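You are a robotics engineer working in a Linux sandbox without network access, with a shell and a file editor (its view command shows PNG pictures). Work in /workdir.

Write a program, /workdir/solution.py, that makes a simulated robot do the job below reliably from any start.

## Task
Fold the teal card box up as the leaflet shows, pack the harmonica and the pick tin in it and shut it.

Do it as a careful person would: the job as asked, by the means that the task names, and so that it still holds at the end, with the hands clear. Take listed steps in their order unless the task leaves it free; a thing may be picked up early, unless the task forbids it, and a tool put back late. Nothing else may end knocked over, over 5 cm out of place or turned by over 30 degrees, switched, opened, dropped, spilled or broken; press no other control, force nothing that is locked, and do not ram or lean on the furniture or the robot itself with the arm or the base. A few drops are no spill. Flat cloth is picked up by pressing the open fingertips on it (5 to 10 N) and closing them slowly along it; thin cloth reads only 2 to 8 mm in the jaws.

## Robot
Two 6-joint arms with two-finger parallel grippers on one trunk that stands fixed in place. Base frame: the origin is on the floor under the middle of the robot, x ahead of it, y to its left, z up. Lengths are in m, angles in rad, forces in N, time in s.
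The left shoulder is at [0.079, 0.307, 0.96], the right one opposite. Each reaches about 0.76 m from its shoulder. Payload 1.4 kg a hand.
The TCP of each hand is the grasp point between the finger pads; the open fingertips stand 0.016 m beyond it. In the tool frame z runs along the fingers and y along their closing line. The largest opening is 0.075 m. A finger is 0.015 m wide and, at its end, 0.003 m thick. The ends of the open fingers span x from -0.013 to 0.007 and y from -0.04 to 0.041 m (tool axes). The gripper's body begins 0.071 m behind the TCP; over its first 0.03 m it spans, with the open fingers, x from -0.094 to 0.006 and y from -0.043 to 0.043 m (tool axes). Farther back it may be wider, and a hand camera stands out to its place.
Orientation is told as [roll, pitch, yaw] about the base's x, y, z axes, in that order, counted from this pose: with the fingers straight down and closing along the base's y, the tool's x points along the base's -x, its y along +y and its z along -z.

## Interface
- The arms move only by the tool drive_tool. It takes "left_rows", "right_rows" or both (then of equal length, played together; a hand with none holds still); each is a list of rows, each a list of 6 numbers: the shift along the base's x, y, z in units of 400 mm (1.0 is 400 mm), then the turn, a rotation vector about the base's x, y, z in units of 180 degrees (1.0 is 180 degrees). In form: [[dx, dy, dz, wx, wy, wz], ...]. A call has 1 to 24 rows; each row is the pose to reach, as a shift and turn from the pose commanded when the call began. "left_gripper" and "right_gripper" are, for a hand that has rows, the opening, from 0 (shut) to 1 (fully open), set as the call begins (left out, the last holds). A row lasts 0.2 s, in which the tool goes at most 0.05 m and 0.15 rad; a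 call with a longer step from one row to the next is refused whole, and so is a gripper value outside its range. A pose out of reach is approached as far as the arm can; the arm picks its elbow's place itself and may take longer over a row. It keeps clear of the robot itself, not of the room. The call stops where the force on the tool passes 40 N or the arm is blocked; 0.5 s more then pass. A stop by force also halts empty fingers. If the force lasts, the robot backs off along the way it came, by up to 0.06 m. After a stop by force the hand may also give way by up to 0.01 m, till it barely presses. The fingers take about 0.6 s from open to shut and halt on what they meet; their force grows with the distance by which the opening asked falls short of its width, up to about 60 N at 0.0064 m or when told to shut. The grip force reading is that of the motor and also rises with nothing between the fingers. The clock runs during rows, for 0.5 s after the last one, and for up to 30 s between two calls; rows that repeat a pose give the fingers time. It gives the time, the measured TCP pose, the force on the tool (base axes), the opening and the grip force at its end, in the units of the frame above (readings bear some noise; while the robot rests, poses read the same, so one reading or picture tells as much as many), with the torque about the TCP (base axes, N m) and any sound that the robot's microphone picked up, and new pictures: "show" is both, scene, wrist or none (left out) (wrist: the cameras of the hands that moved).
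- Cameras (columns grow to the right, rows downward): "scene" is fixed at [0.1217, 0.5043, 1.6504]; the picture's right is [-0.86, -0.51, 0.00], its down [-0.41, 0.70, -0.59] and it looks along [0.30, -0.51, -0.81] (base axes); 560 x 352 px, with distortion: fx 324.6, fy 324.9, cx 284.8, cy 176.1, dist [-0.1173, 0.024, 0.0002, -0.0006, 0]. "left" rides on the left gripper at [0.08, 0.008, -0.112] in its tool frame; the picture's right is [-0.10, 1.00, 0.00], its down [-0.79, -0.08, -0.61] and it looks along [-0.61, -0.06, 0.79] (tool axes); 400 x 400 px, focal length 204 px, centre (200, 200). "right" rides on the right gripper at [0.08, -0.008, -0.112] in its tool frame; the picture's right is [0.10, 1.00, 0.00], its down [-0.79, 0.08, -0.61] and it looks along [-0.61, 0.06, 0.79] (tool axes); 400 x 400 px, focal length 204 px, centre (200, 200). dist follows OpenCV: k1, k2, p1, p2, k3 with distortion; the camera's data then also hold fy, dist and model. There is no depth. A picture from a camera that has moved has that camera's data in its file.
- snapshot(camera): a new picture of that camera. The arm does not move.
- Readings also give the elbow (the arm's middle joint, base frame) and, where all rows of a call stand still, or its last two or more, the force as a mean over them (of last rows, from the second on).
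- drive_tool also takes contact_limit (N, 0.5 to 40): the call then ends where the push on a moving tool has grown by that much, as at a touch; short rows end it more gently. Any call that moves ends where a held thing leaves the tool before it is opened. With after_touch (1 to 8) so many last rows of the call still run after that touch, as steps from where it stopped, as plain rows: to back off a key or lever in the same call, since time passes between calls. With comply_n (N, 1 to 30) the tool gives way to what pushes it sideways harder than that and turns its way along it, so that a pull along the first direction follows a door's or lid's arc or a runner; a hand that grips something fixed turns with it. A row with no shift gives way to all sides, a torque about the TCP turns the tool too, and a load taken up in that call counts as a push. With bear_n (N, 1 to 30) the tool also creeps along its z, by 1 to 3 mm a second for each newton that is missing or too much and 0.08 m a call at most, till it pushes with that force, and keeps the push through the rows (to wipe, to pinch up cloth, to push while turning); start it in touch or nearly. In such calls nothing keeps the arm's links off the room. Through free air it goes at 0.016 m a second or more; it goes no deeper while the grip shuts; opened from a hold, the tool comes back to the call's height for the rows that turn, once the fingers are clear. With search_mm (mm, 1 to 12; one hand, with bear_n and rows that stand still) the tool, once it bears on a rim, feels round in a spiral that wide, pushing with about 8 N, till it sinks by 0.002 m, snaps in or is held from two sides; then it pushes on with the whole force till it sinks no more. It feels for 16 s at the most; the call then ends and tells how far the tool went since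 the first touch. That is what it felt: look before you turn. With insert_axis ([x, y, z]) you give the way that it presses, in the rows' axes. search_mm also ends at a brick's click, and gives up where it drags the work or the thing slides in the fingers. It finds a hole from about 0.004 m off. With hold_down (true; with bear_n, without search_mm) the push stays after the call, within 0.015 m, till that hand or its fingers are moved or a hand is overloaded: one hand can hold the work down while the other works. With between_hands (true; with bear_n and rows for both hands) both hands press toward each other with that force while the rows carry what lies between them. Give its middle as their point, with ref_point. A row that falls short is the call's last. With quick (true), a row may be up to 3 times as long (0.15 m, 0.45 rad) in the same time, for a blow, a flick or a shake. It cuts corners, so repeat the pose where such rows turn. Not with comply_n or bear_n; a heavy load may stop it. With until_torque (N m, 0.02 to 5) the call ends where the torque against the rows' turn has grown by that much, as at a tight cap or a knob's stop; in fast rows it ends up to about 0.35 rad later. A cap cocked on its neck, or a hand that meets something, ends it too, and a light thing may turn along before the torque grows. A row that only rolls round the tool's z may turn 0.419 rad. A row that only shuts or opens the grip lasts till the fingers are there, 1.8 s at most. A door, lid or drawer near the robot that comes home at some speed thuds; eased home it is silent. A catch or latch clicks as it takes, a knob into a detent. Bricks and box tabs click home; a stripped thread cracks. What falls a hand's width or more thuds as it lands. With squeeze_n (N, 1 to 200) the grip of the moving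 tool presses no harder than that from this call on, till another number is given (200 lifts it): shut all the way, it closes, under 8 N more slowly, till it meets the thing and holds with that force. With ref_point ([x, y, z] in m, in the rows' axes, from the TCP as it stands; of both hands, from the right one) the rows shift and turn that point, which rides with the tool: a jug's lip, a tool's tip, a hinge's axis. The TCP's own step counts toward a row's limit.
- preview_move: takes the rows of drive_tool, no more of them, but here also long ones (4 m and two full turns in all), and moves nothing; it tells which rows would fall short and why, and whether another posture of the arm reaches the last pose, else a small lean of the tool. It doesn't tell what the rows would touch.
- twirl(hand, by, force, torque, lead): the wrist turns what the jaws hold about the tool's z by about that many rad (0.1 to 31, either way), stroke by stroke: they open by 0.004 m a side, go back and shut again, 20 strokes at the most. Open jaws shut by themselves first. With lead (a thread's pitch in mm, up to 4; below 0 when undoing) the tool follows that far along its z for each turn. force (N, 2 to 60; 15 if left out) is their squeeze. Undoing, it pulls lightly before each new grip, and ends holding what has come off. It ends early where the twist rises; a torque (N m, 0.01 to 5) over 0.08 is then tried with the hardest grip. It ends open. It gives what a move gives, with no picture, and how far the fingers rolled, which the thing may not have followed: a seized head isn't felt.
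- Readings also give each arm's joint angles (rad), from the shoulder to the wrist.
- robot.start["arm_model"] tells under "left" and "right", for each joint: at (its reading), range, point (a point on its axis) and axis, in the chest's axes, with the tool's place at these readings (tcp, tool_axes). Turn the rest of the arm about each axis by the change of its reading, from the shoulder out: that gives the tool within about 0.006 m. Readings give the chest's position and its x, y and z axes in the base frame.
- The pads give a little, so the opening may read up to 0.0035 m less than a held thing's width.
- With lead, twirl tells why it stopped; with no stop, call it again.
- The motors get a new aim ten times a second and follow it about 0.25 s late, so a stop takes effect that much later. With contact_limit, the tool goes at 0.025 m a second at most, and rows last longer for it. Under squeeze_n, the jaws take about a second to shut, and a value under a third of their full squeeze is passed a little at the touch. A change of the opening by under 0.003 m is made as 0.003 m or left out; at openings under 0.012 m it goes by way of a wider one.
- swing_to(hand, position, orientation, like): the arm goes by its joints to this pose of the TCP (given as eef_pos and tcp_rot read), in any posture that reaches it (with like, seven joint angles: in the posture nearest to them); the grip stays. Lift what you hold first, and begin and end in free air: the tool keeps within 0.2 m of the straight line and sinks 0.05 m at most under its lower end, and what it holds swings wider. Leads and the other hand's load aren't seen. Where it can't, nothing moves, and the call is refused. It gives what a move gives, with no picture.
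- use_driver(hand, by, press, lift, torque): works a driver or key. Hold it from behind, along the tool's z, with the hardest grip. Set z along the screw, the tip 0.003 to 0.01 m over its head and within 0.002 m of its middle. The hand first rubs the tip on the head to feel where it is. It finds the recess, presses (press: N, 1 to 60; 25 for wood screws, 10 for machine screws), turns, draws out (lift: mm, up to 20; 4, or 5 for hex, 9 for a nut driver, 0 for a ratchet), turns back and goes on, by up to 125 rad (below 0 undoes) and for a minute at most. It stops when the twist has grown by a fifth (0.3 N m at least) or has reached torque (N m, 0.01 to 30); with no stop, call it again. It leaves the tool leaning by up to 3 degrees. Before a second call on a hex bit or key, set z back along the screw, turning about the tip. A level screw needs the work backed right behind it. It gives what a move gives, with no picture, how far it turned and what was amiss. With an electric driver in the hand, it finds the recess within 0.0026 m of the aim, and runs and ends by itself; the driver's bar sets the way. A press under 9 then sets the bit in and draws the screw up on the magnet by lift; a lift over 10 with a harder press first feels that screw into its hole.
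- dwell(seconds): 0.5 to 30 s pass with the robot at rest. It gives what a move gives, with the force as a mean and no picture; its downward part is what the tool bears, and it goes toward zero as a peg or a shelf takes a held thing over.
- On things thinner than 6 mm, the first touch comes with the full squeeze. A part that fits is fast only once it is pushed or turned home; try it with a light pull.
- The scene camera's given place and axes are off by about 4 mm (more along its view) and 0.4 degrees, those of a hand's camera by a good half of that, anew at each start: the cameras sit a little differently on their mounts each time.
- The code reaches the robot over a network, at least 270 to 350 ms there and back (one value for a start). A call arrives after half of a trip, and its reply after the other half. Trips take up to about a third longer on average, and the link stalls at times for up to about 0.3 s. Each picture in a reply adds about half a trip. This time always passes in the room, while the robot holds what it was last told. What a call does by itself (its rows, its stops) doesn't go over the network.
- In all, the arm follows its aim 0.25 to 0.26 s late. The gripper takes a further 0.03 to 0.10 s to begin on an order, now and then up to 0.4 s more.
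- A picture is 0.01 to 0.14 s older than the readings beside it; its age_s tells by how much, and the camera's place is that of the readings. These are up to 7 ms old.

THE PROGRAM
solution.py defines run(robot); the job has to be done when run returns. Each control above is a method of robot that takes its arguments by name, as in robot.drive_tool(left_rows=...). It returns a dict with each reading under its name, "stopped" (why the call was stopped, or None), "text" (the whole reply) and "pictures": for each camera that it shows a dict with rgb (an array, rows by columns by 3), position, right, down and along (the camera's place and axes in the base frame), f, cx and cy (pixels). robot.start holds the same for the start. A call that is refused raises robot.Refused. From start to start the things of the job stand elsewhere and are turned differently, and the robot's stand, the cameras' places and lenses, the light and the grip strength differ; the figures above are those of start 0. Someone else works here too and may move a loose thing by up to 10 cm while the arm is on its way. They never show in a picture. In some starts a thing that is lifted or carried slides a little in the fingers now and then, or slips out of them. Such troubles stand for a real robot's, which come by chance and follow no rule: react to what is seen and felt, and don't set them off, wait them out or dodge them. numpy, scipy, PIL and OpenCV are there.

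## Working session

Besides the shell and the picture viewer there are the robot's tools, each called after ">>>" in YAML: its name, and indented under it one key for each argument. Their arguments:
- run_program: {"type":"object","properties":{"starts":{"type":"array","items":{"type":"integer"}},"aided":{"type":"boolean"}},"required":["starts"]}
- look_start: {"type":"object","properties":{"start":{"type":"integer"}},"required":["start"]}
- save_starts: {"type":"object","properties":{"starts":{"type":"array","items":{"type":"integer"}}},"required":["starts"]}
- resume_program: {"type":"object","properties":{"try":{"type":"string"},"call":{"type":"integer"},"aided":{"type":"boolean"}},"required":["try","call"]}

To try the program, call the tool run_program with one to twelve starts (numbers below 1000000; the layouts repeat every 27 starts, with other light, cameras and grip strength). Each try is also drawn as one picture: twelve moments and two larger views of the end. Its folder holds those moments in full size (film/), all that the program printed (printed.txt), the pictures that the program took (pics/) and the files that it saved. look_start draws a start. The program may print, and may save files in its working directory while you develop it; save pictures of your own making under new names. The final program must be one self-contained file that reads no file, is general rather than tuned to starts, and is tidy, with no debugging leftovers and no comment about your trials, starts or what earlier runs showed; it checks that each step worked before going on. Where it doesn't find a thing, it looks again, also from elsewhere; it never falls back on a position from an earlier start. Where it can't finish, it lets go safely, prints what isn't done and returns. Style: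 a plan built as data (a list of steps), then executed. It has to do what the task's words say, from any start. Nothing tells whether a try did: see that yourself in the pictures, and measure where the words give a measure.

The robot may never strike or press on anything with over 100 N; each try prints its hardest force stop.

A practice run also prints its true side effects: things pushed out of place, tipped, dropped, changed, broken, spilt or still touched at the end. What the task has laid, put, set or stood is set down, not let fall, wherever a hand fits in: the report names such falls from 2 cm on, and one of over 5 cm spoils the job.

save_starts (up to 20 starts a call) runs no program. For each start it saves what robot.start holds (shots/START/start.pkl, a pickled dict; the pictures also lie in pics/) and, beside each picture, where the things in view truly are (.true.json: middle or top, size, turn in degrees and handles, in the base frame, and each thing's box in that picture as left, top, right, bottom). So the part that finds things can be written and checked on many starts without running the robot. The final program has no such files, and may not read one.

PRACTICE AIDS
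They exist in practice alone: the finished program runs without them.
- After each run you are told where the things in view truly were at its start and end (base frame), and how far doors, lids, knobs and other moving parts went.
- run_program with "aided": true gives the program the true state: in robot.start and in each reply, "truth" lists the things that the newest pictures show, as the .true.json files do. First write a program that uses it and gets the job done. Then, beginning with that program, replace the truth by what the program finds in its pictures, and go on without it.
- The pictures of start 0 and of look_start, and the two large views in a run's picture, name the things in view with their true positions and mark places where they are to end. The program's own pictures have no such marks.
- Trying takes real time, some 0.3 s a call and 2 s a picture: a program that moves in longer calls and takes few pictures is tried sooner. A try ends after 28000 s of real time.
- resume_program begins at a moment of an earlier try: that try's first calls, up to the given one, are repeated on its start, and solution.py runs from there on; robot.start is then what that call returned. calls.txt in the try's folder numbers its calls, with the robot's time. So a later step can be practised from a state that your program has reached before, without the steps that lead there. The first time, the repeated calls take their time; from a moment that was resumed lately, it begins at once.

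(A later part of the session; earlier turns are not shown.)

```bash
cd /workdir; cat v/p4_job.py v/p6_plan.py v/dev.py
```

```text
# ---------------------------------------------------------------- what the robot knows

def level_tool(heading):
    """Fingers straight down, the hand's camera standing out toward a heading."""
    c, s = cos_sin(heading)
    return vec([[c, s, 0], [s, -c, 0], [0, 0, -1]])


def tool(hand, lean=0, to=0, roll=0):
    """A hand's orientation in the box frame.

    Its camera stands toward the bearing `roll` and its wrist leans toward the bearing `to`.
    Bearing 0 is the box's front, and 90 the hand's own side.
    """
    return leaning(rot_z(to * SIDE[hand]) @ [0, -1, 0], lean) @ level_tool(roll * SIDE[hand] - 90)


def on_table(xy, height=0):
    return vec([xy[0], xy[1], TABLE + height])


FACING = rot_z(-90)  # the box frame's axes when the box's front faces the robot
SURVEY = {hand: Pose(on_table((0.41, -0.2 * SIDE[hand]), 0.22), FACING @ tool(hand, 5, 0, 10)) for hand in HANDS}
ASIDE = {hand: Pose(on_table((0.32, -0.34 * SIDE[hand]), 0.18), DOWN) for hand in HANDS}
# lean, to, roll, and the fingertips' place: ahead of the box, to the hand's side of it, above it
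CALIBRATION = [(15, 40, 0, -40, 20, 95), (25, 70, 60, 0, 50, 75), (25, 60, 110, 0, 50, 65),
               (30, 90, 30, -40, 60, 105), (8, 40, 60, -40, 70, 65), (20, 20, -50, -50, 10, 75)]


class Job(Hands):
    """The hands, together with what the cameras have shown of the box and the things."""

    def __init__(self, robot):
        super().__init__(robot)
        self.box = None
        self.things = {}
        self.scene_change = np.zeros(6)

    def angle(self, panel):
        return np.degrees(self.box[SLOT[panel]])

    def expect(self, angles):
        for panel, angle in angles.items():
            self.box[SLOT[panel]] = np.radians(angle)

    def axes(self):
        return turn([0, 0, self.box[2]])

    def at(self, x, y, z, rot, force=NO_FORCE, spot=TIP):
        """The pose that is given in the box frame."""
        axes = self.axes()
        return Pose(on_table(self.box) + axes @ [x, y, z] / 1000, axes @ rot, axes @ force, spot)

    def in_box(self, point):
        return (point - on_table(self.box)) @ self.axes() * 1000

    def tip(self, hand, spot=TIP):
        return self.in_box(self.true_pose(hand, spot).point)

    def go(self, hand, *way, grip=None, **options):
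        self.move({hand: way}, None if grip is None else {hand: grip}, **options)

    def corrected(self, view, offset, mount):
        """A hand camera's true pose, by its arm's joint offsets and its place on the mount."""
        change, shift = self.arm[view.name].correction(read_joints(view.reading, view.name), offset)
        place = view.given.place + read_pose(view.reading, view.name).rot @ mount
        return Camera(change @ place + shift, change @ view.given.axes)

    def correct(self, view):
        if view.name == 'scene':
            view.camera = Camera(view.given.place + self.scene_change[:3], turn(self.scene_change[3:]) @ view.given.axes)
        else:
            view.camera = self.corrected(view, self.arm[view.name].offset, self.arm[view.name].mount)
        return view

    def view(self, camera):
        return self.correct(View(camera, self.call('snapshot', camera=camera)['pictures'][camera], self.reading))

    def survey(self):
        """Pictures of the whole table, from both hands and from the fixed camera."""
        for hand in HANDS:
            self.swing(hand, SURVEY[hand])
        self.grip(dict.fromkeys(HANDS, 0), hold=1)
        return [self.view(camera) for camera in (*HANDS, 'scene')]

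    def calibration_views(self):
        views, centre = [], np.clip(self.box[:2], (0.41, -0.05), (0.45, 0.05))
        for hand in HANDS:
            self.swing(OTHER[hand], ASIDE[OTHER[hand]])
            for lean, to, roll, ahead, aside, above in CALIBRATION:
                point = on_table(centre + vec([ahead, -aside * SIDE[hand]]) / 1000, above / 1000)
                if self.swing(hand, Pose(point, FACING @ tool(hand, lean, to, roll))):
                    views.append(self.view(hand))
        self.swing('right', ASIDE['right'])
        return views + [self.view('scene')]

    def calibrate(self, views):
        """Finds the arms' joint offsets and the flat blank's place together; tells the views that fit."""
        for rough in (True, False):
            sightings = []
            for view in map(self.correct, views):
                state = search([view], self.box, 0.04, range(-9, 10, 3)) if rough else self.box
                result = fit([view], state, np.full(len(state), 1e-6), (0.012, 0.06), (12, 8, 5, 3, 2)[not rough:])
                if result.found.sum() > max(60, 0.7 * result.seen.sum()):
                    slack = np.repeat((1e-4, 1e-4) if view.name == 'scene' else (0.0016, 0.005), 3)
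                    covariance = np.linalg.inv(result.information[-6:, -6:] * 4) + np.diag(slack ** 2)
                    sightings.append((view, state, result.cameras[0], np.linalg.cholesky(np.linalg.inv(covariance)).T))
            start = self.box[:3].copy()
            spread = np.r_[0.05, 0.05, 0.1, ([0.025] * 6 + [0.0025] * 3) * 2, [0.003] * 3, [0.005] * 3]

            def adopt(unknowns):
                self.box[:3] = start + unknowns[:3]
                for hand, part in zip(HANDS, unknowns[3:21].reshape(2, 9)):
                    self.arm[hand].offset, self.arm[hand].mount = part[:6], part[6:]
                self.scene_change = unknowns[21:]

            def misfit(unknowns):
                adopt(unknowns)
                errors = [unknowns / spread]
                for view, state, seen, weight in sightings:
                    change, camera = turn([0, 0, self.box[2] - state[2]]), self.correct(view).camera
                    place, axes = change @ (seen.place - on_table(state)) + on_table(self.box), change @ seen.axes
                    shift = camera.place - place + (camera.axes[:, 2] - axes[:, 2]) * view.lever()
                    errors.append(weight @ np.r_[shift, turn_of(camera.axes @ axes.T)])
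                return np.concatenate(errors)

            adopt(least_squares(misfit, np.zeros(len(spread)), x_scale=0.01, loss='soft_l1', f_scale=2).x)
        self.aim = {hand: self.true_pose(hand) for hand in HANDS}
        return [view.name for view, *_ in sightings]

    def step_aside(self, hand):
        self.go(hand, self.risen(hand, 0.13)[1], ASIDE[hand], step=0.045)

    def stand_back(self, height=130):
        """Takes both hands to where their cameras see the box from either side."""
        poses = {hand: Pose(on_table(self.box[:2] + (0.01, -0.14 * SIDE[hand]), height / 1000),
                            FACING @ tool(hand, 12, 80, 60)) for hand in HANDS}
        with suppress(Hitch):
            self.move({hand: [poses[hand]] for hand in HANDS}, dict.fromkeys(HANDS, 0), step=0.045)
        for hand in sorted(self.adrift):
            self.swing(hand, poses[hand])

    def look(self, loose=(), height=130):
        self.stand_back(height)
        self.track([self.view(hand) for hand in HANDS], loose)

    def track(self, views, loose):
        pass

    def let_go(self):
        """Eases off, opens the fingers and takes both hands up."""
        for attempt in (partial(self.move, {hand: self.risen(hand)[:1] for hand in HANDS}),
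                        partial(self.grip, {hand: min(1, self.width(hand) / MAX_OPENING + 0.35) for hand in HANDS}),
                        partial(self.move, {hand: self.risen(hand, 0.13) for hand in HANDS})):
            try:
                attempt()
            except (Hitch, self.robot.Refused):
                self.adrift.update(HANDS)


# ---------------------------------------------------------------- the plan

Step = namedtuple('Step', 'name act is_done tries', defaults=(3,))


def folded(panels, least, most=180):
    return lambda job: all(least <= job.angle(panel) <= most for panel in panels)


def is_clear(job, name):
    return clearance(job, name, job.things[name]) > 0.015


PLAN = [
    Step('find the blank', find_blank, lambda job: job.box is not None),
    Step('find the things to pack', find_things, lambda job: len(job.things) == len(KINDS)),
    *[Step(f'clear the {name} away', partial(set_aside, name=name), partial(is_clear, name=name)) for name in KINDS],
    Step('lay the blank in place', slide_blank, partial(lies_at, place=WORK_PLACE), 12),
    *[Step(f'fold the {hand} side up', partial(fold_side, hand=hand), folded([hand + ' side'], 78), 4)
      for hand in HANDS],
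    *[Step(f'fold the {hand} ears in', partial(fold_ears, hand=hand), lambda job, hand=hand: not open_ears(job, hand))
      for hand in HANDS],
    Step('start the front wall', start_front_wall, folded(['front wall'], 15)),
    Step('roll the front wall over and lock it', roll_front_wall, folded(FRONT, 80, 100)),
    Step('fold the back wall up', start_back_wall, folded(['back wall'], 18)),
    *[Step(f'fold the {hand} wing', partial(fold_wing, hand=hand), folded([hand + ' lid wing'], 89)) for hand in HANDS],
    Step('fold the lid flap', fold_flap, folded(['lid flap'], 45)),
    *[Step(f'pack the {name}', partial(pack, name=name), partial(is_packed, name=name), 4) for name in KINDS],
    Step('turn the box', partial(move_box, place=SHUT_PLACE), partial(lies_at, place=SHUT_PLACE)),
    Step('shut the lid', shut_lid, folded(['lid', 'back wall'], 82, 100)),
]


def carry_out(job, step):
    """Tries a step until its check holds; tells whether it does."""
    for _ in range(step.tries):
        if step.is_done(job):
            return True
        try:
            step.act(job)
        except (Hitch, job.robot.Refused) as trouble:
            print(f'{step.name}: {trouble}')
            job.let_go()
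            job.look(list(SLOT))
    return step.is_done(job)


def run(robot):
    job = Job(robot)
    for index, step in enumerate(PLAN):
        if not carry_out(job, step):
            job.let_go()
            print('Not done:', '; '.join(rest.name for rest in PLAN[index:]))
            return
    print('The box is folded, packed and shut.')


# ================================================================ development only
import pickle, time, os, traceback
from scipy.spatial import ConvexHull
np.set_printoptions(precision=3,suppress=True,linewidth=200)
CFG=dict(resume=None,stop=None,use_truth=False,item_truth=False,check=True,only=None,spy=False)
_log=open('log.txt','w'); REC=[]; N=[0]; STEP=['']
import builtins
def say(*a): builtins.print(*a,file=_log,flush=True)
def short(n): return ''.join(w[0] for w in n.split())
def fmt(v): return ','.join(f'{a:.0f}' for a in v)
_call=Hands.call
def call(self,control,**k):
    try: o=_call(self,control,**k)
    except self.robot.Refused as e: say('  REFUSED',control,str(e)[:300]); raise
    N[0]+=1
    if control=='snapshot': return o
    extra=[l for l in o['text'].split('\n') if not l.startswith(('left','right','chest','time:','stops so far')) or 'out of reach' in l]
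    m=f"#{N[0]} {o['time']:.0f}s "
    for h in HANDS:
        if h+'_rows' in k or k.get('hand')==h:
            if self.box is None or control!='drive_tool': m+=f"{control[:5]} {h[0]} {fmt(self.true_pose(h).point*1e3)} "
            else: a=self.aim[h]; m+=f"{h[0]} {fmt(self.tip(h,a.spot))} aim {fmt(self.in_box(a.point))} f {fmt(a.force@self.axes())} w{o[h+'_width']*1e3:.1f} | "
    say(m,*extra); return o
Hands.call=call
_view=Job.view
def view(self,c):
    V=_view(self,c); V.truth={t['name']:t for t in self.reading.get('truth',[])}; V.n=N[0]
    REC.append(dict(kind='view',n=N[0],step=STEP[0],name=c,picture=V.picture,reading={k:v for k,v in V.reading.items() if k not in('pictures','truth','text','arm_model')},camera=tuple(V.camera),truth=V.truth,box=None if self.box is None else self.box.copy()))
    return V
Job.view=view
def true_state(self,views):
    T={}; s=self.box.copy()
    for V in views: T.update(V.truth)
    b=T.get('teal card box')
    if b: s[:2]=b['centre'][:2]; s[2]+=np.radians(wrap(b['yaw']-np.degrees(s[2])))
    known=[]
    for n in SLOT:
        if 'teal card box '+n in T: s[SLOT[n]]=np.radians(T['teal card box '+n]['now']); known.append(n)
    return s,known,b
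def show_state(s,known=SLOT): return f'({s[0]*1e3:.0f},{s[1]*1e3:.0f},{np.degrees(s[2]):.1f}) '+' '.join(f'{short(n)}={np.degrees(s[SLOT[n]]):.0f}' for n in known if abs(s[SLOT[n]])>.03)
_track=Job.track
def track(self,views,loose,*a,**k):
    prior=self.box.copy(); t=time.time(); r=_track(self,views,loose,*a,**k); t=time.time()-t
    REC.append(dict(kind='track',ns=[V.n for V in views],prior=prior,loose=list(loose),step=STEP[0],args=(a,k),result=self.box.copy()))
    if any(V.truth for V in views):
        s,known,b=true_state(self,views); d=self.box-s
        say('   TRUE',show_state(s,known),'' if b is None else f"tilt {b['tilt']}" if b['tilt'] else '','' if b else 'NOBOX')
        say(f'   err ({d[0]*1e3:.1f},{d[1]*1e3:.1f},{np.degrees(d[2]):.1f})',*[f'{short(n)}{np.degrees(d[SLOT[n]]):+.0f}' for n in known if abs(d[SLOT[n]])>.05],f'[{t:.1f}s]',r if r is not None else '')
        if CFG['use_truth']: self.box=s
    else: say('   SEEN',show_state(self.box),f'[{t:.1f}s]',r if r is not None else '')
    return r
Job.track=track
_cal=Job.calibrate
def calibrate(self,views):
    t=time.time(); r=_cal(self,views); say('calibrated',len(r),'of',len(views),show_state(self.box),f'[{time.time()-t:.1f}s]')
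    for h in HANDS: say('  ',h,np.round(np.degrees(self.arm[h].offset),1),np.round(self.arm[h].mount*1e3,1))
    if views[0].truth: s=true_state(self,views[-4:])[0]; say('   err',np.round((self.box-s)[:3]*[1e3,1e3,57.3],1))
    return r
Job.calibrate=calibrate
def find_truth(self,name,near=None):
    for c in (KINDS[name].hand,'scene',OTHER[KINDS[name].hand]):
        t=self.view(c).truth.get(name)
        if t: self.things[name]=Thing(vec(t['centre'][:2]),t['yaw']); say('   ITEM',name,t['centre'],t['yaw'],t['tilt'],'in box',fmt(self.in_box(vec(t['centre'])))); return
    say('   ITEM unseen',name)
    if near is None: raise Hitch('unseen')
_HC={}
def hand_geo(w):
    k=round(w*1e3)
    if k not in _HC:
        P=[]; E=[]
        for h in hand_hulls(k*1e-3)+CAMERA_HULLS:
            c=ConvexHull(h); E.append(c.equations)
            for tri in c.simplices:
                for a,b in ((0,1),(1,2),(0,2)): P.append(np.linspace(h[tri[a]],h[tri[b]],5))
        _HC[k]=(np.unique(np.round(np.concatenate(P),4),axis=0),E)
    return _HC[k]
def hull_dist(P,pose,w):
    L=(P-pose.point)@pose.rot; return min((L@e[:,:3].T+e[:,3]).max(1).min() for e in hand_geo(w)[1])
_drive=Hands.drive
def drive(self,rows,grips):
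    if CFG['check'] and self.box is not None:
        W={h:grips[h]*.075 if h in grips else self.width(h) for h in HANDS}; n=len(next(iter(rows.values()))); idx=sorted(set(list(range(0,n,3))+[n-1])); worst=(1,0); msg={}
        C={h:self.arm[h].commands([rows[h][i] for i in idx],read_joints(self.reading,h)) if h in rows else [self.command[h]]*len(idx) for h in HANDS}
        for j,i in enumerate(idx):
            a,b=C['left'][j],C['right'][j]
            if norm(a.point-b.point)<.25: worst=min(worst,(min(hull_dist(hand_geo(W['left'])[0]@a.rot.T+a.point,b,W['right']),hull_dist(hand_geo(W['right'])[0]@b.rot.T+b.point,a,W['left'])),i))
            for h in rows:
                p=about(rows[h][i],np.zeros(3)); G=hand_geo(W[h])[0]; low=(G[G[:,2]<0]@p.rot.T+p.point)[:,2].min()-TABLE
                if low<.002: msg[h+' table']=f'{low*1e3:.0f}@{i}'
                c,wr=p.point+p.rot@[.08,0,-.112],p.point+p.rot@[-.044,0,-.24]
                if c[0]<.19 or wr[0]<.19: msg[h+' body']=f'{c[0]:.2f},{wr[0]:.2f}@{i}'
                q,e=self.arm[h].solve(rows[h][i],np.clip(read_joints(self.reading,h),self.arm[h].low,self.arm[h].high))
                if e>.002: msg[h+' reach']=f'{e*1e3:.0f}@{i}/{n} {np.round(q,2)}'
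        if worst[0]<.022: msg['hands']=f'{worst[0]*1e3:.0f}@{worst[1]}/{n}'
        if msg: say('  !!',msg)
    r=_drive(self,rows,grips)
    if CFG['spy'] and any(k in STEP[0] for k in CFG['spy']):
        V=[self.view(h) for h in rows]; s,known,b=true_state(self,V); say('      spy',show_state(s,[n for n in known if abs(s[SLOT[n]]-self.box[SLOT[n]])>.04]),b and b['tilt'] or '')
    return r
Hands.drive=drive
def dump(job,index):
    d={k:v for k,v in job.__dict__.items() if k not in('robot','reading','arm','aim','command','things')}
    d['arm']={h:a.__dict__ for h,a in job.arm.items()}
    for k in('aim','command','things'): d[k]={h:tuple(p) for h,p in getattr(job,k).items()}
    pickle.dump((index,N[0],d),open(f'state_{N[0]}.pkl','wb'))
def load(robot,f):
    index,N[0],d=pickle.load(open(f,'rb')); job=Job.__new__(Job); job.__dict__.update(d); job.robot=robot; job.reading=robot.start
    job.arm={h:Arm.__new__(Arm) for h in HANDS}
    for h in HANDS: job.arm[h].__dict__.update(d['arm'][h])
    for k,c in(('aim',Pose),('command',Pose),('things',Thing)): setattr(job,k,{h:c(*p) for h,p in d[k].items()})
    return index,job
def run(robot):
    if CFG['item_truth']: Job.find=find_truth
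    t0=time.time()
    first,job=load(robot,CFG['resume']) if CFG['resume'] else (0,Job(robot))
    try:
        if CFG['only']: return CFG['only'](job)
        for index,step in list(enumerate(PLAN))[first:]:
            if CFG['stop'] and CFG['stop'] in step.name: break
            STEP[0]=step.name; act=step.act
            def act(job,act=act): dump(job,index); say(f'== [{N[0]}] {step.name} (real {time.time()-t0:.0f}s)'); act(job)
            if not carry_out(job,step._replace(act=act,tries=min(step.tries,CFG.get('tries',99)) if step.tries<9 else step.tries)): say('FAILED',step.name); print('FAILED',step.name); job.let_go(); break
        else: say('ALL DONE'); print('ALL DONE')
        dump(job,index)
    except Exception: say(traceback.format_exc()); raise
    finally: pickle.dump(REC,open('rec.pkl','wb')); say(f'real {time.time()-t0:.0f}s')
import builtins
def print(*a): say('PRINT',*a); builtins.print(*a)
```

```bash
cd /workdir; cat v/p5_steps.py
```

```text
# ---------------------------------------------------------------- laying the blank in place

WORK_PLACE = vec([0.412, 0, -np.pi / 2])  # while the walls are folded
LID_PLACE = vec([0.365, 0, -np.pi / 2])  # while the lid's edges are folded and the box is packed
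SHUT_PLACE = vec([0.385, -0.02, 0])  # while the lid is shut
PRESS_SPOTS = [vec([side * x, y, 0]) / 1000 for side in (-1, 1)
               for x, y in ((111, -82), (110, 80), (99, 164), (55, -135), (45, 226))]


def find_blank(job):
    views = job.survey()
    job.box = search(views, flat_blank(0.45, 0, 0), 0.25, range(0, 360, 4))
    names = job.calibrate(views + job.calibration_views())
    if min(map(names.count, HANDS)) < 4:
        job.box = None


def on_blank(place, point):
    return on_table(place) + turn([0, 0, place[2]]) @ point


def next_place(place, share=1):
    """Where one stroke, or a share of it, takes the blank on its way to the work place."""
    middle = on_blank(place, BLANK_MIDDLE)
    middle = middle + (on_blank(WORK_PLACE, BLANK_MIDDLE) - middle) * share
    yaw = place[2] + np.clip(wrap(WORK_PLACE[2] - place[2], 2 * np.pi), -0.75, 0.75) * share
    return np.r_[(middle - turn([0, 0, yaw]) @ BLANK_MIDDLE)[:2], yaw]


def to_shoulder(hand, point):
    return vec([0.06, -0.3 * SIDE[hand]]) - point[:2]


def heading_of(direction):
    return np.degrees(np.arctan2(direction[1], direction[0]))


def reaching(hand, point, force=NO_FORCE):
    """A fingertip pose that comes easily to an arm."""
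    toward = to_shoulder(hand, point)
    lean = np.interp(norm(toward), (0.35, 0.58), (15, 33))
    return Pose(point, leaning(toward, lean) @ level_tool(heading_of(toward)), force)


def plan_stroke(place):
    """The two fingertips' tracks for the longest stroke that both arms can make."""
    for share in (1.2, 1, 0.8, 0.6, 0.4, 0.25):
        places = [next_place(place, share * k / 4) for k in range(5)]
        tracks = [vec([on_blank(p, spot) for p in places]) for spot in PRESS_SPOTS]
        usable = {hand: [track for track in tracks if track[:, 0].min() > 0.305 and norm(track[-1] - track[0]) < 0.15
                         and max(norm(to_shoulder(hand, point)) for point in track) < 0.575] for hand in HANDS}
        pairs = [(left, right) for left in usable['left'] for right in usable['right']
                 if (left - right)[:, 1].min() > 0.11 and norm(left - right).min() > 0.17]
        if pairs:
            return dict(zip(HANDS, max(pairs, key=lambda pair: (pair[0] - pair[1])[:, 1].min())))
    raise Hitch('the blank is out of reach')


def slide_blank(job):
    """Slides the blank toward the work place under two fingertips pressed on its small panels."""
    tracks, press = plan_stroke(job.box[:3]), vec([0, 0, -5])
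    for hand, track in tracks.items():
        tracks[hand] = track - unit(track[1] - track[0]) * min(0.008, 0.1 * norm(track[-1] - track[0]))
    job.move({hand: [reaching(hand, track[0] + [0, 0, z]) for z in (0.06, 0.01)] for hand, track in tracks.items()},
             dict.fromkeys(HANDS, 0), step=0.045)
    job.move({hand: [reaching(hand, track[0]), reaching(hand, track[0], press)]
              + [reaching(hand, b, press + 2.5 * unit(b - a)) for a, b in zip(track, track[1:])]
              for hand, track in tracks.items()}, step=0.015)
    job.settle(*HANDS)
    before, after = [vec(points) for points in ([tracks[hand][0] for hand in HANDS], [job.aim[hand].point for hand in HANDS])]
    job.move({hand: job.risen(hand, 0.05) for hand in HANDS})
    change = 0.8 * wrap(heading_of(after[0] - after[1]) - heading_of(before[0] - before[1]))
    centre = before.mean(0) + 0.8 * (after - before).mean(0) + rot_z(change) @ (on_table(job.box) - before.mean(0))
    job.box[:3] = centre[0], centre[1], job.box[2] + np.radians(change)
    job.look()


def lies_at(job, place, shift=0.014, degrees=5):
    return norm(job.box[:2] - place[:2]) < shift and abs(wrap(np.degrees(job.box[2] - place[2]))) < degrees


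# ---------------------------------------------------------------- the walls

def pressing(job, x, y, force, rot):
    """The way down onto the flat card, to hold it there."""
    return [job.at(x, y, z, rot) for z in (75, 14, 0)] + [job.at(x, y, 0, rot, (0, 0, -force))]


def fold_side(job, hand):
    """Pries a side's edge off the table, gets under it and folds it well over, as card springs back."""
    side, other, panel = SIDE[hand], OTHER[hand], hand + ' side'
    finger, start = fingertip(-side * 0.5), job.angle(hand + ' side')

    def at(x, z, lean, outward=0, upward=0):
        return job.at(side * x, 0, z, tool(hand, lean, 90), (side * outward, 0, upward), finger)

    def arc(angle, radius, lean, along=0, inward=0):
        c, s = cos_sin(angle)
        return at(86.5 + radius * c, radius * s, lean, -inward * c - along * s, along * c - inward * s)

    job.move({other: pressing(job, -side * 20, 0, 17, tool(other, 25, 80)), hand: [at(150, 70, 12), at(148, 25, 12)]},
             {other: 0, hand: 0.5})
    if start < 9:
        job.go(hand, at(147, 8, 8), at(146, 0, 8), at(146, 0, 8, 0, -7), step=0.02)
        job.go(hand, at(132, 0, 8, -13, -7), step=0.012)
        job.go(hand, arc(5, 45, 8, 3, 13), arc(15, 45, 8, 4.5, 13), arc(28, 45, 8, 5.5, 13), step=0.025)
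        for lift in (7, 8.5, 10):
            if job.tip(hand, finger)[2] < 22:
                job.go(hand, arc(28, 45, 8, lift, 13))
        job.go(hand, arc(25, 47, 8), at(150, 30, 15))
    job.go(hand, at(149, 10, 25), at(148, 0, 25), at(146, 0, 25, 0, -3), at(130, 0, 25, -4, -2), step=0.015)
    job.go(hand, arc(15, 44, 25, 2.5, 4), arc(30, 44, 35, 2.5, 2), arc(50, 43, 40, 2.5), step=0.02)
    end = 145 if start < 60 else min(160, 152 + (82 - start) / 3)
    job.go(hand, *[arc(angle, radius, 40, 2.5) for angle, radius in ((70, 41), (90, 39), (110, 38), (130, 38), (end, 38))])
    job.steer({hand: unit(job.aim[hand].force)})
    job.grip({hand: 0.5}, hold=8)
    job.go(hand, arc(125, 40, 40), arc(95, 40, 40), arc(70, 43, 40), at(130, 45, 35), at(135, 85, 25))
    job.go(other, *job.risen(other))
    job.expect({panel: 83})
    job.look([panel])


def fold_ear(job, hand, ear):
    """Takes an ear between the fingers and swings it well past square."""
    side, end = SIDE[hand], -1 if 'front' in ear else 1
    hinge, start = 86.5 + 22 / np.tan(np.radians(job.angle(hand + ' side'))), job.angle(ear)

    def at(angle, z=22, hand_angle=None):
        c, s = cos_sin(angle)
        hand_angle = angle if hand_angle is None else hand_angle
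        lean = np.interp(hand_angle, (20, 60), (0, 20)) if end < 0 else np.interp(hand_angle, (100, 150), (24, 0))
        rot = rot_z(side * end * hand_angle) @ rot_x(end * lean) @ tool(hand, roll=90 - 90 * end)
        return job.at(side * (hinge - 36 * s), end * (53.3 + 36 * c), z, rot)

    first = max(start, 22) if end < 0 else start
    job.go(hand, at(start, 80, first), at(start, 22, first), grip=0.6)
    job.go(hand, at(first), grip=0.07, hold=2)
    job.go(hand, *[at(angle) for angle in np.linspace(first, 150, 7)[1:]])
    job.grip({hand: 0}, hold=10)
    job.go(hand, *[at(angle) for angle in np.linspace(150, 92, 4)[1:]], grip=0.15)
    job.go(hand, at(92, 80), grip=0.4)
    job.expect({ear: 85})


def open_ears(job, hand):
    return [ear for ear in (hand + ' front ear', hand + ' back ear') if job.angle(ear) < 76]


def fold_ears(job, hand):
    other, ears = OTHER[hand], open_ears(job, hand)
    job.go(other, *pressing(job, SIDE[other] * 50, 0, 14, tool(other, 18, 90)), grip=0)
    for ear in ears:
        fold_ear(job, hand, ear)
    job.go(other, *job.risen(other))
    job.look(ears)


def tilt_box(job, wall, grasp, angles, slide, place):
    """Holds the box by both sides and tilts it over a wall, so that the table folds that wall up."""
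    y, depth, lean = grasp

    def on_side(hand, radius):
        angle = job.angle(hand + ' side')
        c, s = cos_sin(angle)
        rot = rot_y(SIDE[hand] * (90 - angle)) @ rot_x(lean) @ tool(hand)
        return job.at(SIDE[hand] * (86.5 + radius * c), y, radius * s, rot)

    job.move({hand: [on_side(hand, 90), on_side(hand, depth)] for hand in HANDS}, dict.fromkeys(HANDS, 0.4))
    job.grip(dict.fromkeys(HANDS, 0), hold=4)
    held, axes = dict(job.aim), job.axes()
    crease = on_blank(job.box, vec([*PANELS[wall].crease, 0]) / 1000)

    def tilted(hand, angle):
        change = turn(axes[:, 0] * np.radians(angle) * -PANELS[wall].axis[0])
        shift = axes @ [0, -slide * min(1, 1.5 * angle / angles[-1]), 5] / 1000
        return Pose(crease + shift + change @ (held[hand].point - crease), change @ held[hand].rot)

    job.move({hand: [tilted(hand, angle) for angle in angles] for hand in HANDS}, hold=8, carrying=True)
    back = {hand: [tilted(hand, angle) for angle in angles[-3:0:-1]] for hand in HANDS}
    job.box[:3] = place
    job.move({hand: back[hand] + [on_side(hand, depth + 4), on_side(hand, depth)] for hand in HANDS}, carrying=True)
    job.grip(dict.fromkeys(HANDS, 0.4))
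    job.move({hand: [on_side(hand, 90)] for hand in HANDS})


def start_front_wall(job):
    tilt_box(job, 'front wall', (-8, 14, -8), (5, 15, 25, 35, 45, 52), 0, WORK_PLACE)
    job.expect({'front wall': 24})
    job.look(['front wall'])


def on_inner_wall(angles, radius):
    """Y and Z of a point on the inner wall's outer face, and of the way into that face."""
    slopes = np.cumsum(angles)
    y, z = vec(cos_sin(slopes)) @ [47.3, 6.7, radius]
    inward = vec(cos_sin(slopes[-1])[::-1])
    return vec([-56.5 - y, z]) - inward, inward


def roll_front_wall(job):
    """Raises the front wall, rolls its top and the inner wall over the ears, and clicks the tabs home."""
    x, rot, holding = 16, tool('right', 42, 88, 90), tool('left', 24, 100, 58)
    angles = vec([job.angle(panel) for panel in FRONT])

    def arc(angle, radius, force=0, spot=TIP):
        c, s = cos_sin(angle)
        return job.at(x, -56.5 - radius * c, radius * s, rot, (0, force * s, force * c), spot)

    def against(angles, force=0, gap=0, opening=0.72, radius=36):
        point, inward = on_inner_wall(angles, radius)
        tilt, lean = np.interp(sum(angles), (150, 185), (24, 0)), np.interp(sum(angles), (150, 200), (30, 24))
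        return job.at(x, *point - gap * inward, rot_x(tilt) @ tool('right', lean, 90, 90), (0, *force * inward),
                      fingertip(-opening))

    job.move({'left': pressing(job, -26, 20, 18, holding),
              'right': [job.at(90, -150, 115, rot), job.at(x, -168, 95, rot)]}, dict.fromkeys(HANDS, 0))
    if sum(angles) < 60:
        job.go('right', job.at(x, -166, 16, rot), arc(14, 98, 2), arc(30, 92, 3), arc(50, 88, 2), arc(70, 88, 1),
               arc(80, 90, 1), step=0.025)
        job.go('right', arc(78, 90, spot=fingertip(-0.72)), grip=0.72)
        angles = vec([72, 5, 5])
    job.go('right', against(angles, gap=5), grip=0.72)
    job.go('right', *[against(way, 1) for way in np.linspace(angles, [90, *angles[1:]], 3)],
           *[against(way, 3.5) for way in np.linspace([90, *angles[1:]], [90, 75, 15], 6)[1:]], step=0.01, hold=1)
    job.go('left', job.at(-26, 20, 0, holding), job.at(-38, 22, 14, holding), job.at(-72, 22, 58, holding),
           job.at(-130, -30, 110, tool('left', 35, 90)))
    for fold, force, opening in ((10, 7, 0.68), (25, 8, 0.6), (42, 8, 0.5), (55, 6, 0.4), (70, 4, 0.28), (82, 3, 0.18)):
        pose = against([90, 92, fold], opening=opening)._replace(force=vec([0, 0, -force]))
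        job.go('right', pose, grip=opening, hold=2)
    job.settle('right')
    y, rot = job.tip('right')[1], tool('left', 35, 90)
    job.go('left', job.at(-75, y, 70, rot), job.at(-62, y, 50, rot), job.at(-62, y, 48, rot, (0, 0, -10)), hold=2)
    job.go('left', job.at(-62, y, 48, rot, (0, 0, -20)), hold=2)
    job.grip({'right': 0.8})
    job.move({hand: job.risen(hand, 0.09) for hand in HANDS})
    job.expect(dict.fromkeys(FRONT + SIDES, 90))
    job.look(FRONT)


def start_back_wall(job):
    tilt_box(job, 'back wall', (25, 20, 53), (7, 16, 26, 36, 46, 56, 66), 45, LID_PLACE)
    job.expect({'back wall': 26})
    job.look(['back wall'])


FRONT = ['front wall', 'wall top', 'inner wall']
SIDES = ['left side', 'right side']


# ---------------------------------------------------------------- the lid

def behind(slope, radius, above=0):
    """Y and Z of a point on, or above, the back wall and lid as they lie open at a slope."""
    c, s = cos_sin(slope)
    return 56.7 + radius * c - above * s, radius * s + above * c


def fold_wing(job, hand):
    """One hand presses the lid on the table while the other sweeps its wing flat."""
    side, other, slope = SIDE[hand], OTHER[hand], job.angle('back wall')
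    wing, y = hand + ' lid wing', 168

    def on_lid(angle, above=0, force=0):
        lid_y, lid_z = behind(angle, 85)
        return job.at(side * 5, lid_y, lid_z + 1 + above, tool(other, 27, 55), (0, 0, -force))

    def at(x, y, z, lean, force=NO_FORCE):
        return job.at(side * x, y, z, tool(hand, lean, 78), force)

    def arc(angle, radius, lean, force=0):
        c, s = cos_sin(angle)
        return at(82 + radius * c, y, radius * s + 2, lean, (-side * force * s, 0, force * c))

    job.go(hand, at(170, y, 100, 45), at(150, y, 45, 45), at(108, y, 5, 45), grip=0, step=0.04)
    job.go(other, on_lid(slope, 80), on_lid(slope, 5), on_lid(slope / 2, 0, 2), on_lid(0, 0, 5), on_lid(0, 0, 17), grip=0)
    job.go(hand, *[arc(angle, 30, lean, force) for angle, lean, force in (
        (30, 45, 4), (60, 42, 4), (90, 38, 4), (115, 35, 4), (135, 35, 5), (155, 35, 7), (176, 35, 12))],
        step=0.02, hold=2)
    job.go(hand, *[arc(angle, 33, 35) for angle in (165, 140, 110, 80)], at(110, y, 60, 35), at(135, y - 20, 120, 35))
    job.go(other, on_lid(0), on_lid(slope / 2), on_lid(slope, 5), on_lid(slope, 90))
    job.expect({wing: 95})
    job.look([wing, 'back wall'])


def take_front_wall(job, hand, x, lean):
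    rot = tool(hand, lean, 90, 90)
    job.go(hand, job.at(SIDE[hand] * x, -53.2, 95, rot), job.at(SIDE[hand] * x, -53.2, 26, rot), grip=0.45)
    job.grip({hand: 0}, hold=4)


def leave_front_wall(job, hand):
    job.go(hand, job.aim[hand]._replace(force=NO_FORCE))
    job.grip({hand: 0.45})
    job.go(hand, *job.risen(hand, 0.095))


def fold_flap(job):
    """Raises the lid by its flap, and turns the flap down between the fingers."""
    slope, rot = job.angle('back wall'), tool('left', 35, 90, 90)

    def hook(angle, force, below=22, beyond=0, opening=0.8):
        (y, z), (c, s) = behind(angle, 188), cos_sin(angle)
        return job.at(-30, y + beyond, z - below, rot_x(np.interp(angle, (45, 80), (10, 0))) @ rot,
                      (0, -force * s, force * c), fingertip(opening))

    def bent(angle, fold, depth=16):
        c, s = cos_sin(fold)
        return job.at(-30, *behind(angle, 150 + depth * c, depth * s), rot_x(angle - 90 + fold) @ rot)

    job.go('left', job.at(-150, 60, 170, tool('left', 35, 85, 45)), step=0.045)
    take_front_wall(job, 'right', 50, 44)
    job.go('right', job.aim['right']._replace(force=vec([0, 0, -3])))
    job.go('left', hook(slope, 0, -45, 16), hook(slope, 0, 22, 16), grip=0.8)
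    job.go('left', *[hook(angle, 1) for angle in np.linspace(slope + 5, 86, 4)], step=0.02)
    for opening in (0.55, 0.3, 0):
        job.go('left', hook(86, 1, opening=opening), grip=opening)
    job.go('left', *[bent(np.interp(fold, (0, 80), (86, 55)), fold) for fold in np.linspace(0, 115, 6)], hold=6)
    job.go('left', bent(48, 90), bent(48, 60))
    job.grip({'left': 0.3})
    job.go('left', bent(48, 60, 70), job.at(-120, 70, 190, tool('left', 25, 85, 70)))
    leave_front_wall(job, 'right')
    job.expect({'lid flap': 59, 'back wall': 40})
    job.look(['lid flap', 'back wall'])


def move_box(job, place):
    """Takes the box by its front wall and sets it down at a place."""
    job.step_aside('right')
    take_front_wall(job, 'left', 20, 22)
    start, held = job.box[:3].copy(), job.aim['left']
    way = []
    for share, lift in ((0, 0.003), (0.33, 0.003), (0.67, 0.003), (1, 0.003), (1, 0)):
        change = turn([0, 0, wrap(place[2] - start[2], 2 * np.pi) * share])
        centre = on_table(start + (place - start) * share, lift)
        way.append(Pose(centre + change @ (held.point - on_table(start)), change @ held.rot))
    job.go('left', *way, step=0.02, carrying=True)
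    job.box[:3] = place
    leave_front_wall(job, 'left')
    job.go('left', *job.risen('left', 0.15))
    job.look(height=175)


def shut_lid(job):
    """The left hand brings the lid over and down while the right one tucks its flap in."""
    x, finger, right_rot = 50, fingertip(-1.08), rot_x(49) @ tool('right', roll=-90)
    wall, lid = job.angle('back wall'), job.angle('lid')

    def on_lid(wall, lid, force=0, gap=0):
        c, s = cos_sin(wall + lid)
        point = vec(behind(wall, 46.9)) + vec([c, s]) * 72 + vec([s, -c]) * (1 + gap)
        lean = np.interp(wall + lid, (40, 60, 120, 135, 160, 180), (44, 50, 50, 47, 28, 12))
        return job.at(x, *point, rot_x(-lean) @ tool('left', 5, 90, 90), (0, -force * s, force * c), finger)

    def on_flap(lid, fold, force=0, gap=1):
        (c, s), (flap_c, flap_s) = cos_sin(lid), cos_sin(lid + fold - 90)
        point = vec([56.7 - 103.2 * s, 47.3 + 103.2 * c]) - vec([flap_c, flap_s]) * 27 + vec([-flap_s, flap_c]) * gap
        return job.at(x, *point, right_rot, (0, force * flap_s, -force * flap_c))

    def tuck(lid, fold, push):
        flap, forward = on_flap(lid, fold, push), job.axes() @ [0, -1, 0]
        held = on_lid(90, lid, 1)
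        extra = job.aim['left'].force - forward * (job.aim['left'].force @ forward)
        job.move({'left': [held._replace(force=extra + forward * (1 - flap.force @ forward))], 'right': [flap]},
                 step=0.015, hold=1)
        job.steer({'left': held.force, 'right': unit(flap.force)}, beyond=0.002)

    behind_lid = on_lid(wall, lid, gap=22)
    job.move({'left': [behind_lid._replace(point=np.r_[behind_lid.point[:2], TABLE + 0.18])],
              'right': [job.at(86.5, -40, 120, right_rot)]}, {'left': 1, 'right': 0})
    job.go('right', job.at(86.5, -14, 60, right_rot), job.at(86.5, -14, 48, right_rot),
           job.at(86.5, -14, 48, right_rot, (1, 0, -14)))
    job.go('left', behind_lid._replace(point=behind_lid.point + job.axes() @ [0, 0.02, 0.045]), on_lid(wall, lid, gap=14))
    job.go('left', *[on_lid(angle, lid, 1.5) for angle in np.linspace(wall + 5, 90, 4)], step=0.02)
    job.go('left', *[on_lid(90, angle, 4) for angle in (15, 30, 40) if angle > lid], on_lid(90, 48, 3), step=0.012, hold=2)
    job.go('right', job.at(86.5, -14, 48, right_rot), job.at(88, -26, 58, right_rot), job.at(100, -85, 85, right_rot),
           job.at(x, -85, 120, right_rot), on_flap(48, 59, gap=14))
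    job.move({'left': [on_lid(90, 50, 2.5)], 'right': [on_flap(50, 70, 2.5)]}, step=0.015)
    tuck(53, 90, 4)
    tuck(57, 111, 5)
    for lid, fold in ((64, 111), (71, 109)):
        job.move({'left': [on_lid(90, lid)._replace(force=job.aim['left'].force)],
                  'right': [on_flap(lid, fold, norm(job.aim['right'].force))]}, step=0.015, hold=1)
    job.move({'left': [on_lid(90, 80, 4)], 'right': [job.at(x, -75, 66, right_rot)]}, step=0.015)
    job.move({'left': [on_lid(90, 88, 3)],
              'right': [job.at(70, -70, 76, right_rot), job.at(84, -36, 72, right_rot)]}, step=0.015)
    job.move({'left': [on_lid(90, 88)], 'right': [job.at(84, -36, 48, right_rot), job.at(84, -36, 48, right_rot, (0, 0, -13))]},
             step=0.012, hold=2)
    job.go('right', job.at(84, -36, 48, right_rot), job.at(84, -60, 70, right_rot), job.at(84, -90, 80, right_rot))
    job.go('left', *[on_lid(90, lid, gap=2) for lid in (85, 70, 55, 40)], on_lid(70, 40, gap=20), step=0.02)
    job.move({hand: job.risen(hand, 0.17) for hand in HANDS})
    job.expect({'back wall': 90, 'lid': 90, 'lid flap': 88, 'left lid wing': 91, 'right lid wing': 91})
    job.look(['lid', 'back wall', 'lid flap'], height=175)


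# ---------------------------------------------------------------- the harmonica and the pick tin

# size in m; in_box: X and Y of its place in the box, and the heading of the hand that lays it there
Kind = namedtuple('Kind', 'hand length width height in_box')
KINDS = {'harmonica': Kind('left', 0.1, 0.027, 0.02, (-23, 13, -155)),
         'pick tin': Kind('right', 0.05, 0.05, 0.019, (45, -6, -40))}
Thing = namedtuple('Thing', 'xy heading')
Grasp = namedtuple('Grasp', 'rot heading lean opening')


def footprint(name, thing):
    """Points along a thing's middle line; it covers half its width around them."""
    kind = KINDS[name]
    return thing.xy + np.outer(np.linspace(-0.5, 0.5, 5) * (kind.length - kind.width), cos_sin(thing.heading))


def clearance(job, name, thing):
    """How far a thing lies from the blank's whole course and from where the hands will work."""
    places = [job.box[:3]]
    for _ in range(5):
        places += [next_place(places[-1], share) for share in (0.25, 0.5, 0.75, 1)]
    points = footprint(name, thing)
    course = np.concatenate([(EDGE[::4] @ turn([0, 0, place[2]]).T)[:, :2] + place[:2] for place in places])
    return min(norm(course - points[:, None]).min(), abs(points[:, 1]).min() - 0.19) - KINDS[name].width / 2


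def obstacles(job, name):
    """Points over which a finger cannot come down: the box's raised panels and the other thing."""
    card = placed(panel_frames(job.box), EDGE, EDGE_OWNER)
    ring = vec(cos_sin(np.arange(0, 360, 20))).T
    others = [point + ring * KINDS[other].width / 2
              for other, thing in job.things.items() if other != name for point in footprint(other, thing)]
    return np.concatenate([card[card[:, 2] > TABLE + 0.008, :2], *others])


def grasp_for(job, name, thing):
    """The best way to take a thing across its width: upright, and with room for the fingers."""
    kind, options, around = KINDS[name], [], obstacles(job, name)
    toward = to_shoulder(kind.hand, thing.xy)
    is_round = kind.length == kind.width
    for heading in heading_of(toward) + np.arange(-75, 76, 15) if is_round else thing.heading + vec([0, 180]):
        fingers = thing.xy + np.outer((1, -1), cos_sin(heading + 90)) * (kind.width / 2 + 0.008)
        room = min(norm(around - fingers[:, None]).min(), 0.025)
        for lean in range(0, 50, 5):
            rot = leaning(toward, lean) @ level_tool(heading)
            joints, miss = job.arm[kind.hand].solve(Pose(on_table(thing.xy, 0.004), rot))
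            cost = miss * 2e4 + lean + 100 * abs(rot[2, 1]) + 3 * abs(joints[5]) - 2000 * room
            options.append((cost, Grasp(rot, heading, lean, min(kind.width + 0.008 + 0.8 * room, MAX_OPENING))))
            if miss < 1e-4:
                break
    return min(options, key=lambda option: option[0])[1]


def take(job, name):
    """Grasps a thing, looking at it once more from close by."""
    kind = KINDS[name]
    hand = kind.hand
    job.step_aside(OTHER[hand])
    for _ in range(4):
        thing = job.things[name]
        grasp = grasp_for(job, name, thing)
        job.go(hand, *[Pose(on_table(thing.xy, z), grasp.rot) for z in (0.13, 0.075)], grip=1, step=0.045)
        job.find(name, near=thing)
        if norm(job.things[name].xy - thing.xy) < 0.02 and abs(wrap(job.things[name].heading - thing.heading, 180)) < 15:
            break
    thing = job.things[name]
    grasp = grasp_for(job, name, thing)
    lowest = 0.004 + abs(grasp.rot[2, 1]) * grasp.opening / 2
    job.go(hand, *[Pose(on_table(thing.xy, z), grasp.rot) for z in (0.06, 0.04, 0.025, 0.012, lowest)],
           grip=grasp.opening / MAX_OPENING, step=0.02)
    if job.true_pose(hand).point[2] > TABLE + lowest + 0.009:
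        raise Hitch('the fingers did not get down beside the ' + name)
    job.grip({hand: 0}, hold=4)
    if abs(job.width(hand) - kind.width + 0.001) > 0.005:
        raise Hitch('the fingers missed the ' + name)
    return grasp


def carry(job, name, goal, lift):
    """Takes a thing over to a place and sets it down there, or else puts it back."""
    kind = KINDS[name]
    hand, grasp, thing = kind.hand, take(job, name), job.things[name]
    held, along = job.true_pose(hand), vec([*cos_sin(grasp.heading), 0])
    foot = on_table(held.point + along * (along @ (on_table(thing.xy) - held.point)))
    spot, level = TIP + (foot - held.point) @ held.rot, turn(along * np.arcsin(held.rot[2, 1])) @ grasp.rot
    easy = heading_of(to_shoulder(hand, (thing.xy + goal.xy) / 2))
    swivel = wrap(goal.heading - easy) - wrap(grasp.heading - easy)

    def on_way(share, height, force=0):
        return Pose(on_table(foot[:2] + (goal.xy - foot[:2]) * share, height), rot_z(swivel * share) @ level,
                    vec([0, 0, -force]), spot)

    def set_down(start, end):
        job.go(hand, *[on_way(share, lift) for share in (start, 0.5, end)], carrying=True)
        if job.width(hand) < kind.width - 0.006:
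            raise Hitch(f'the {name} slipped out')
        job.go(hand, on_way(end, 0.009), on_way(end, 0, 1.5), step=0.012, carrying=True)
        return job.true_pose(hand, spot).point[2] < TABLE + 0.012

    job.things[name] = goal if set_down(0, 1) or not set_down(1, 0) else thing
    job.grip({hand: (kind.width + 0.008) / MAX_OPENING})
    job.go(hand, *job.risen(hand, 0.09))
    job.find(name, near=job.things[name])


def set_aside(job, name):
    """Lays a thing beside the work place, out of the blank's way."""
    y = -SIDE[KINDS[name].hand]
    spots = [Thing(vec([x, y * far]), 180) for x in (0.4, 0.44) for far in (0.25, 0.28, 0.31, 0.34)]
    spot = max(spots, key=lambda s: min(clearance(job, name, s), 0.05) - 0.05 * norm(s.xy - job.things[name].xy))
    carry(job, name, spot, 0.015)


def pack(job, name):
    if grasp_for(job, name, job.things[name]).lean > 15:
        set_aside(job, name)
    x, y, heading = KINDS[name].in_box
    carry(job, name, Thing(on_blank(job.box, vec([x, y, 0]) / 1000)[:2], heading + np.degrees(job.box[2])), 0.064)
    job.look()


def is_packed(job, name):
    x, y, _ = vec([job.in_box(on_table(point)) for point in footprint(name, job.things[name])]).T
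    half = KINDS[name].width * 500
    return abs(x).max() + half < 80 and y.min() - half > -44 and y.max() + half < 56


def find_things(job):
    for name in KINDS:
        job.find(name)
```

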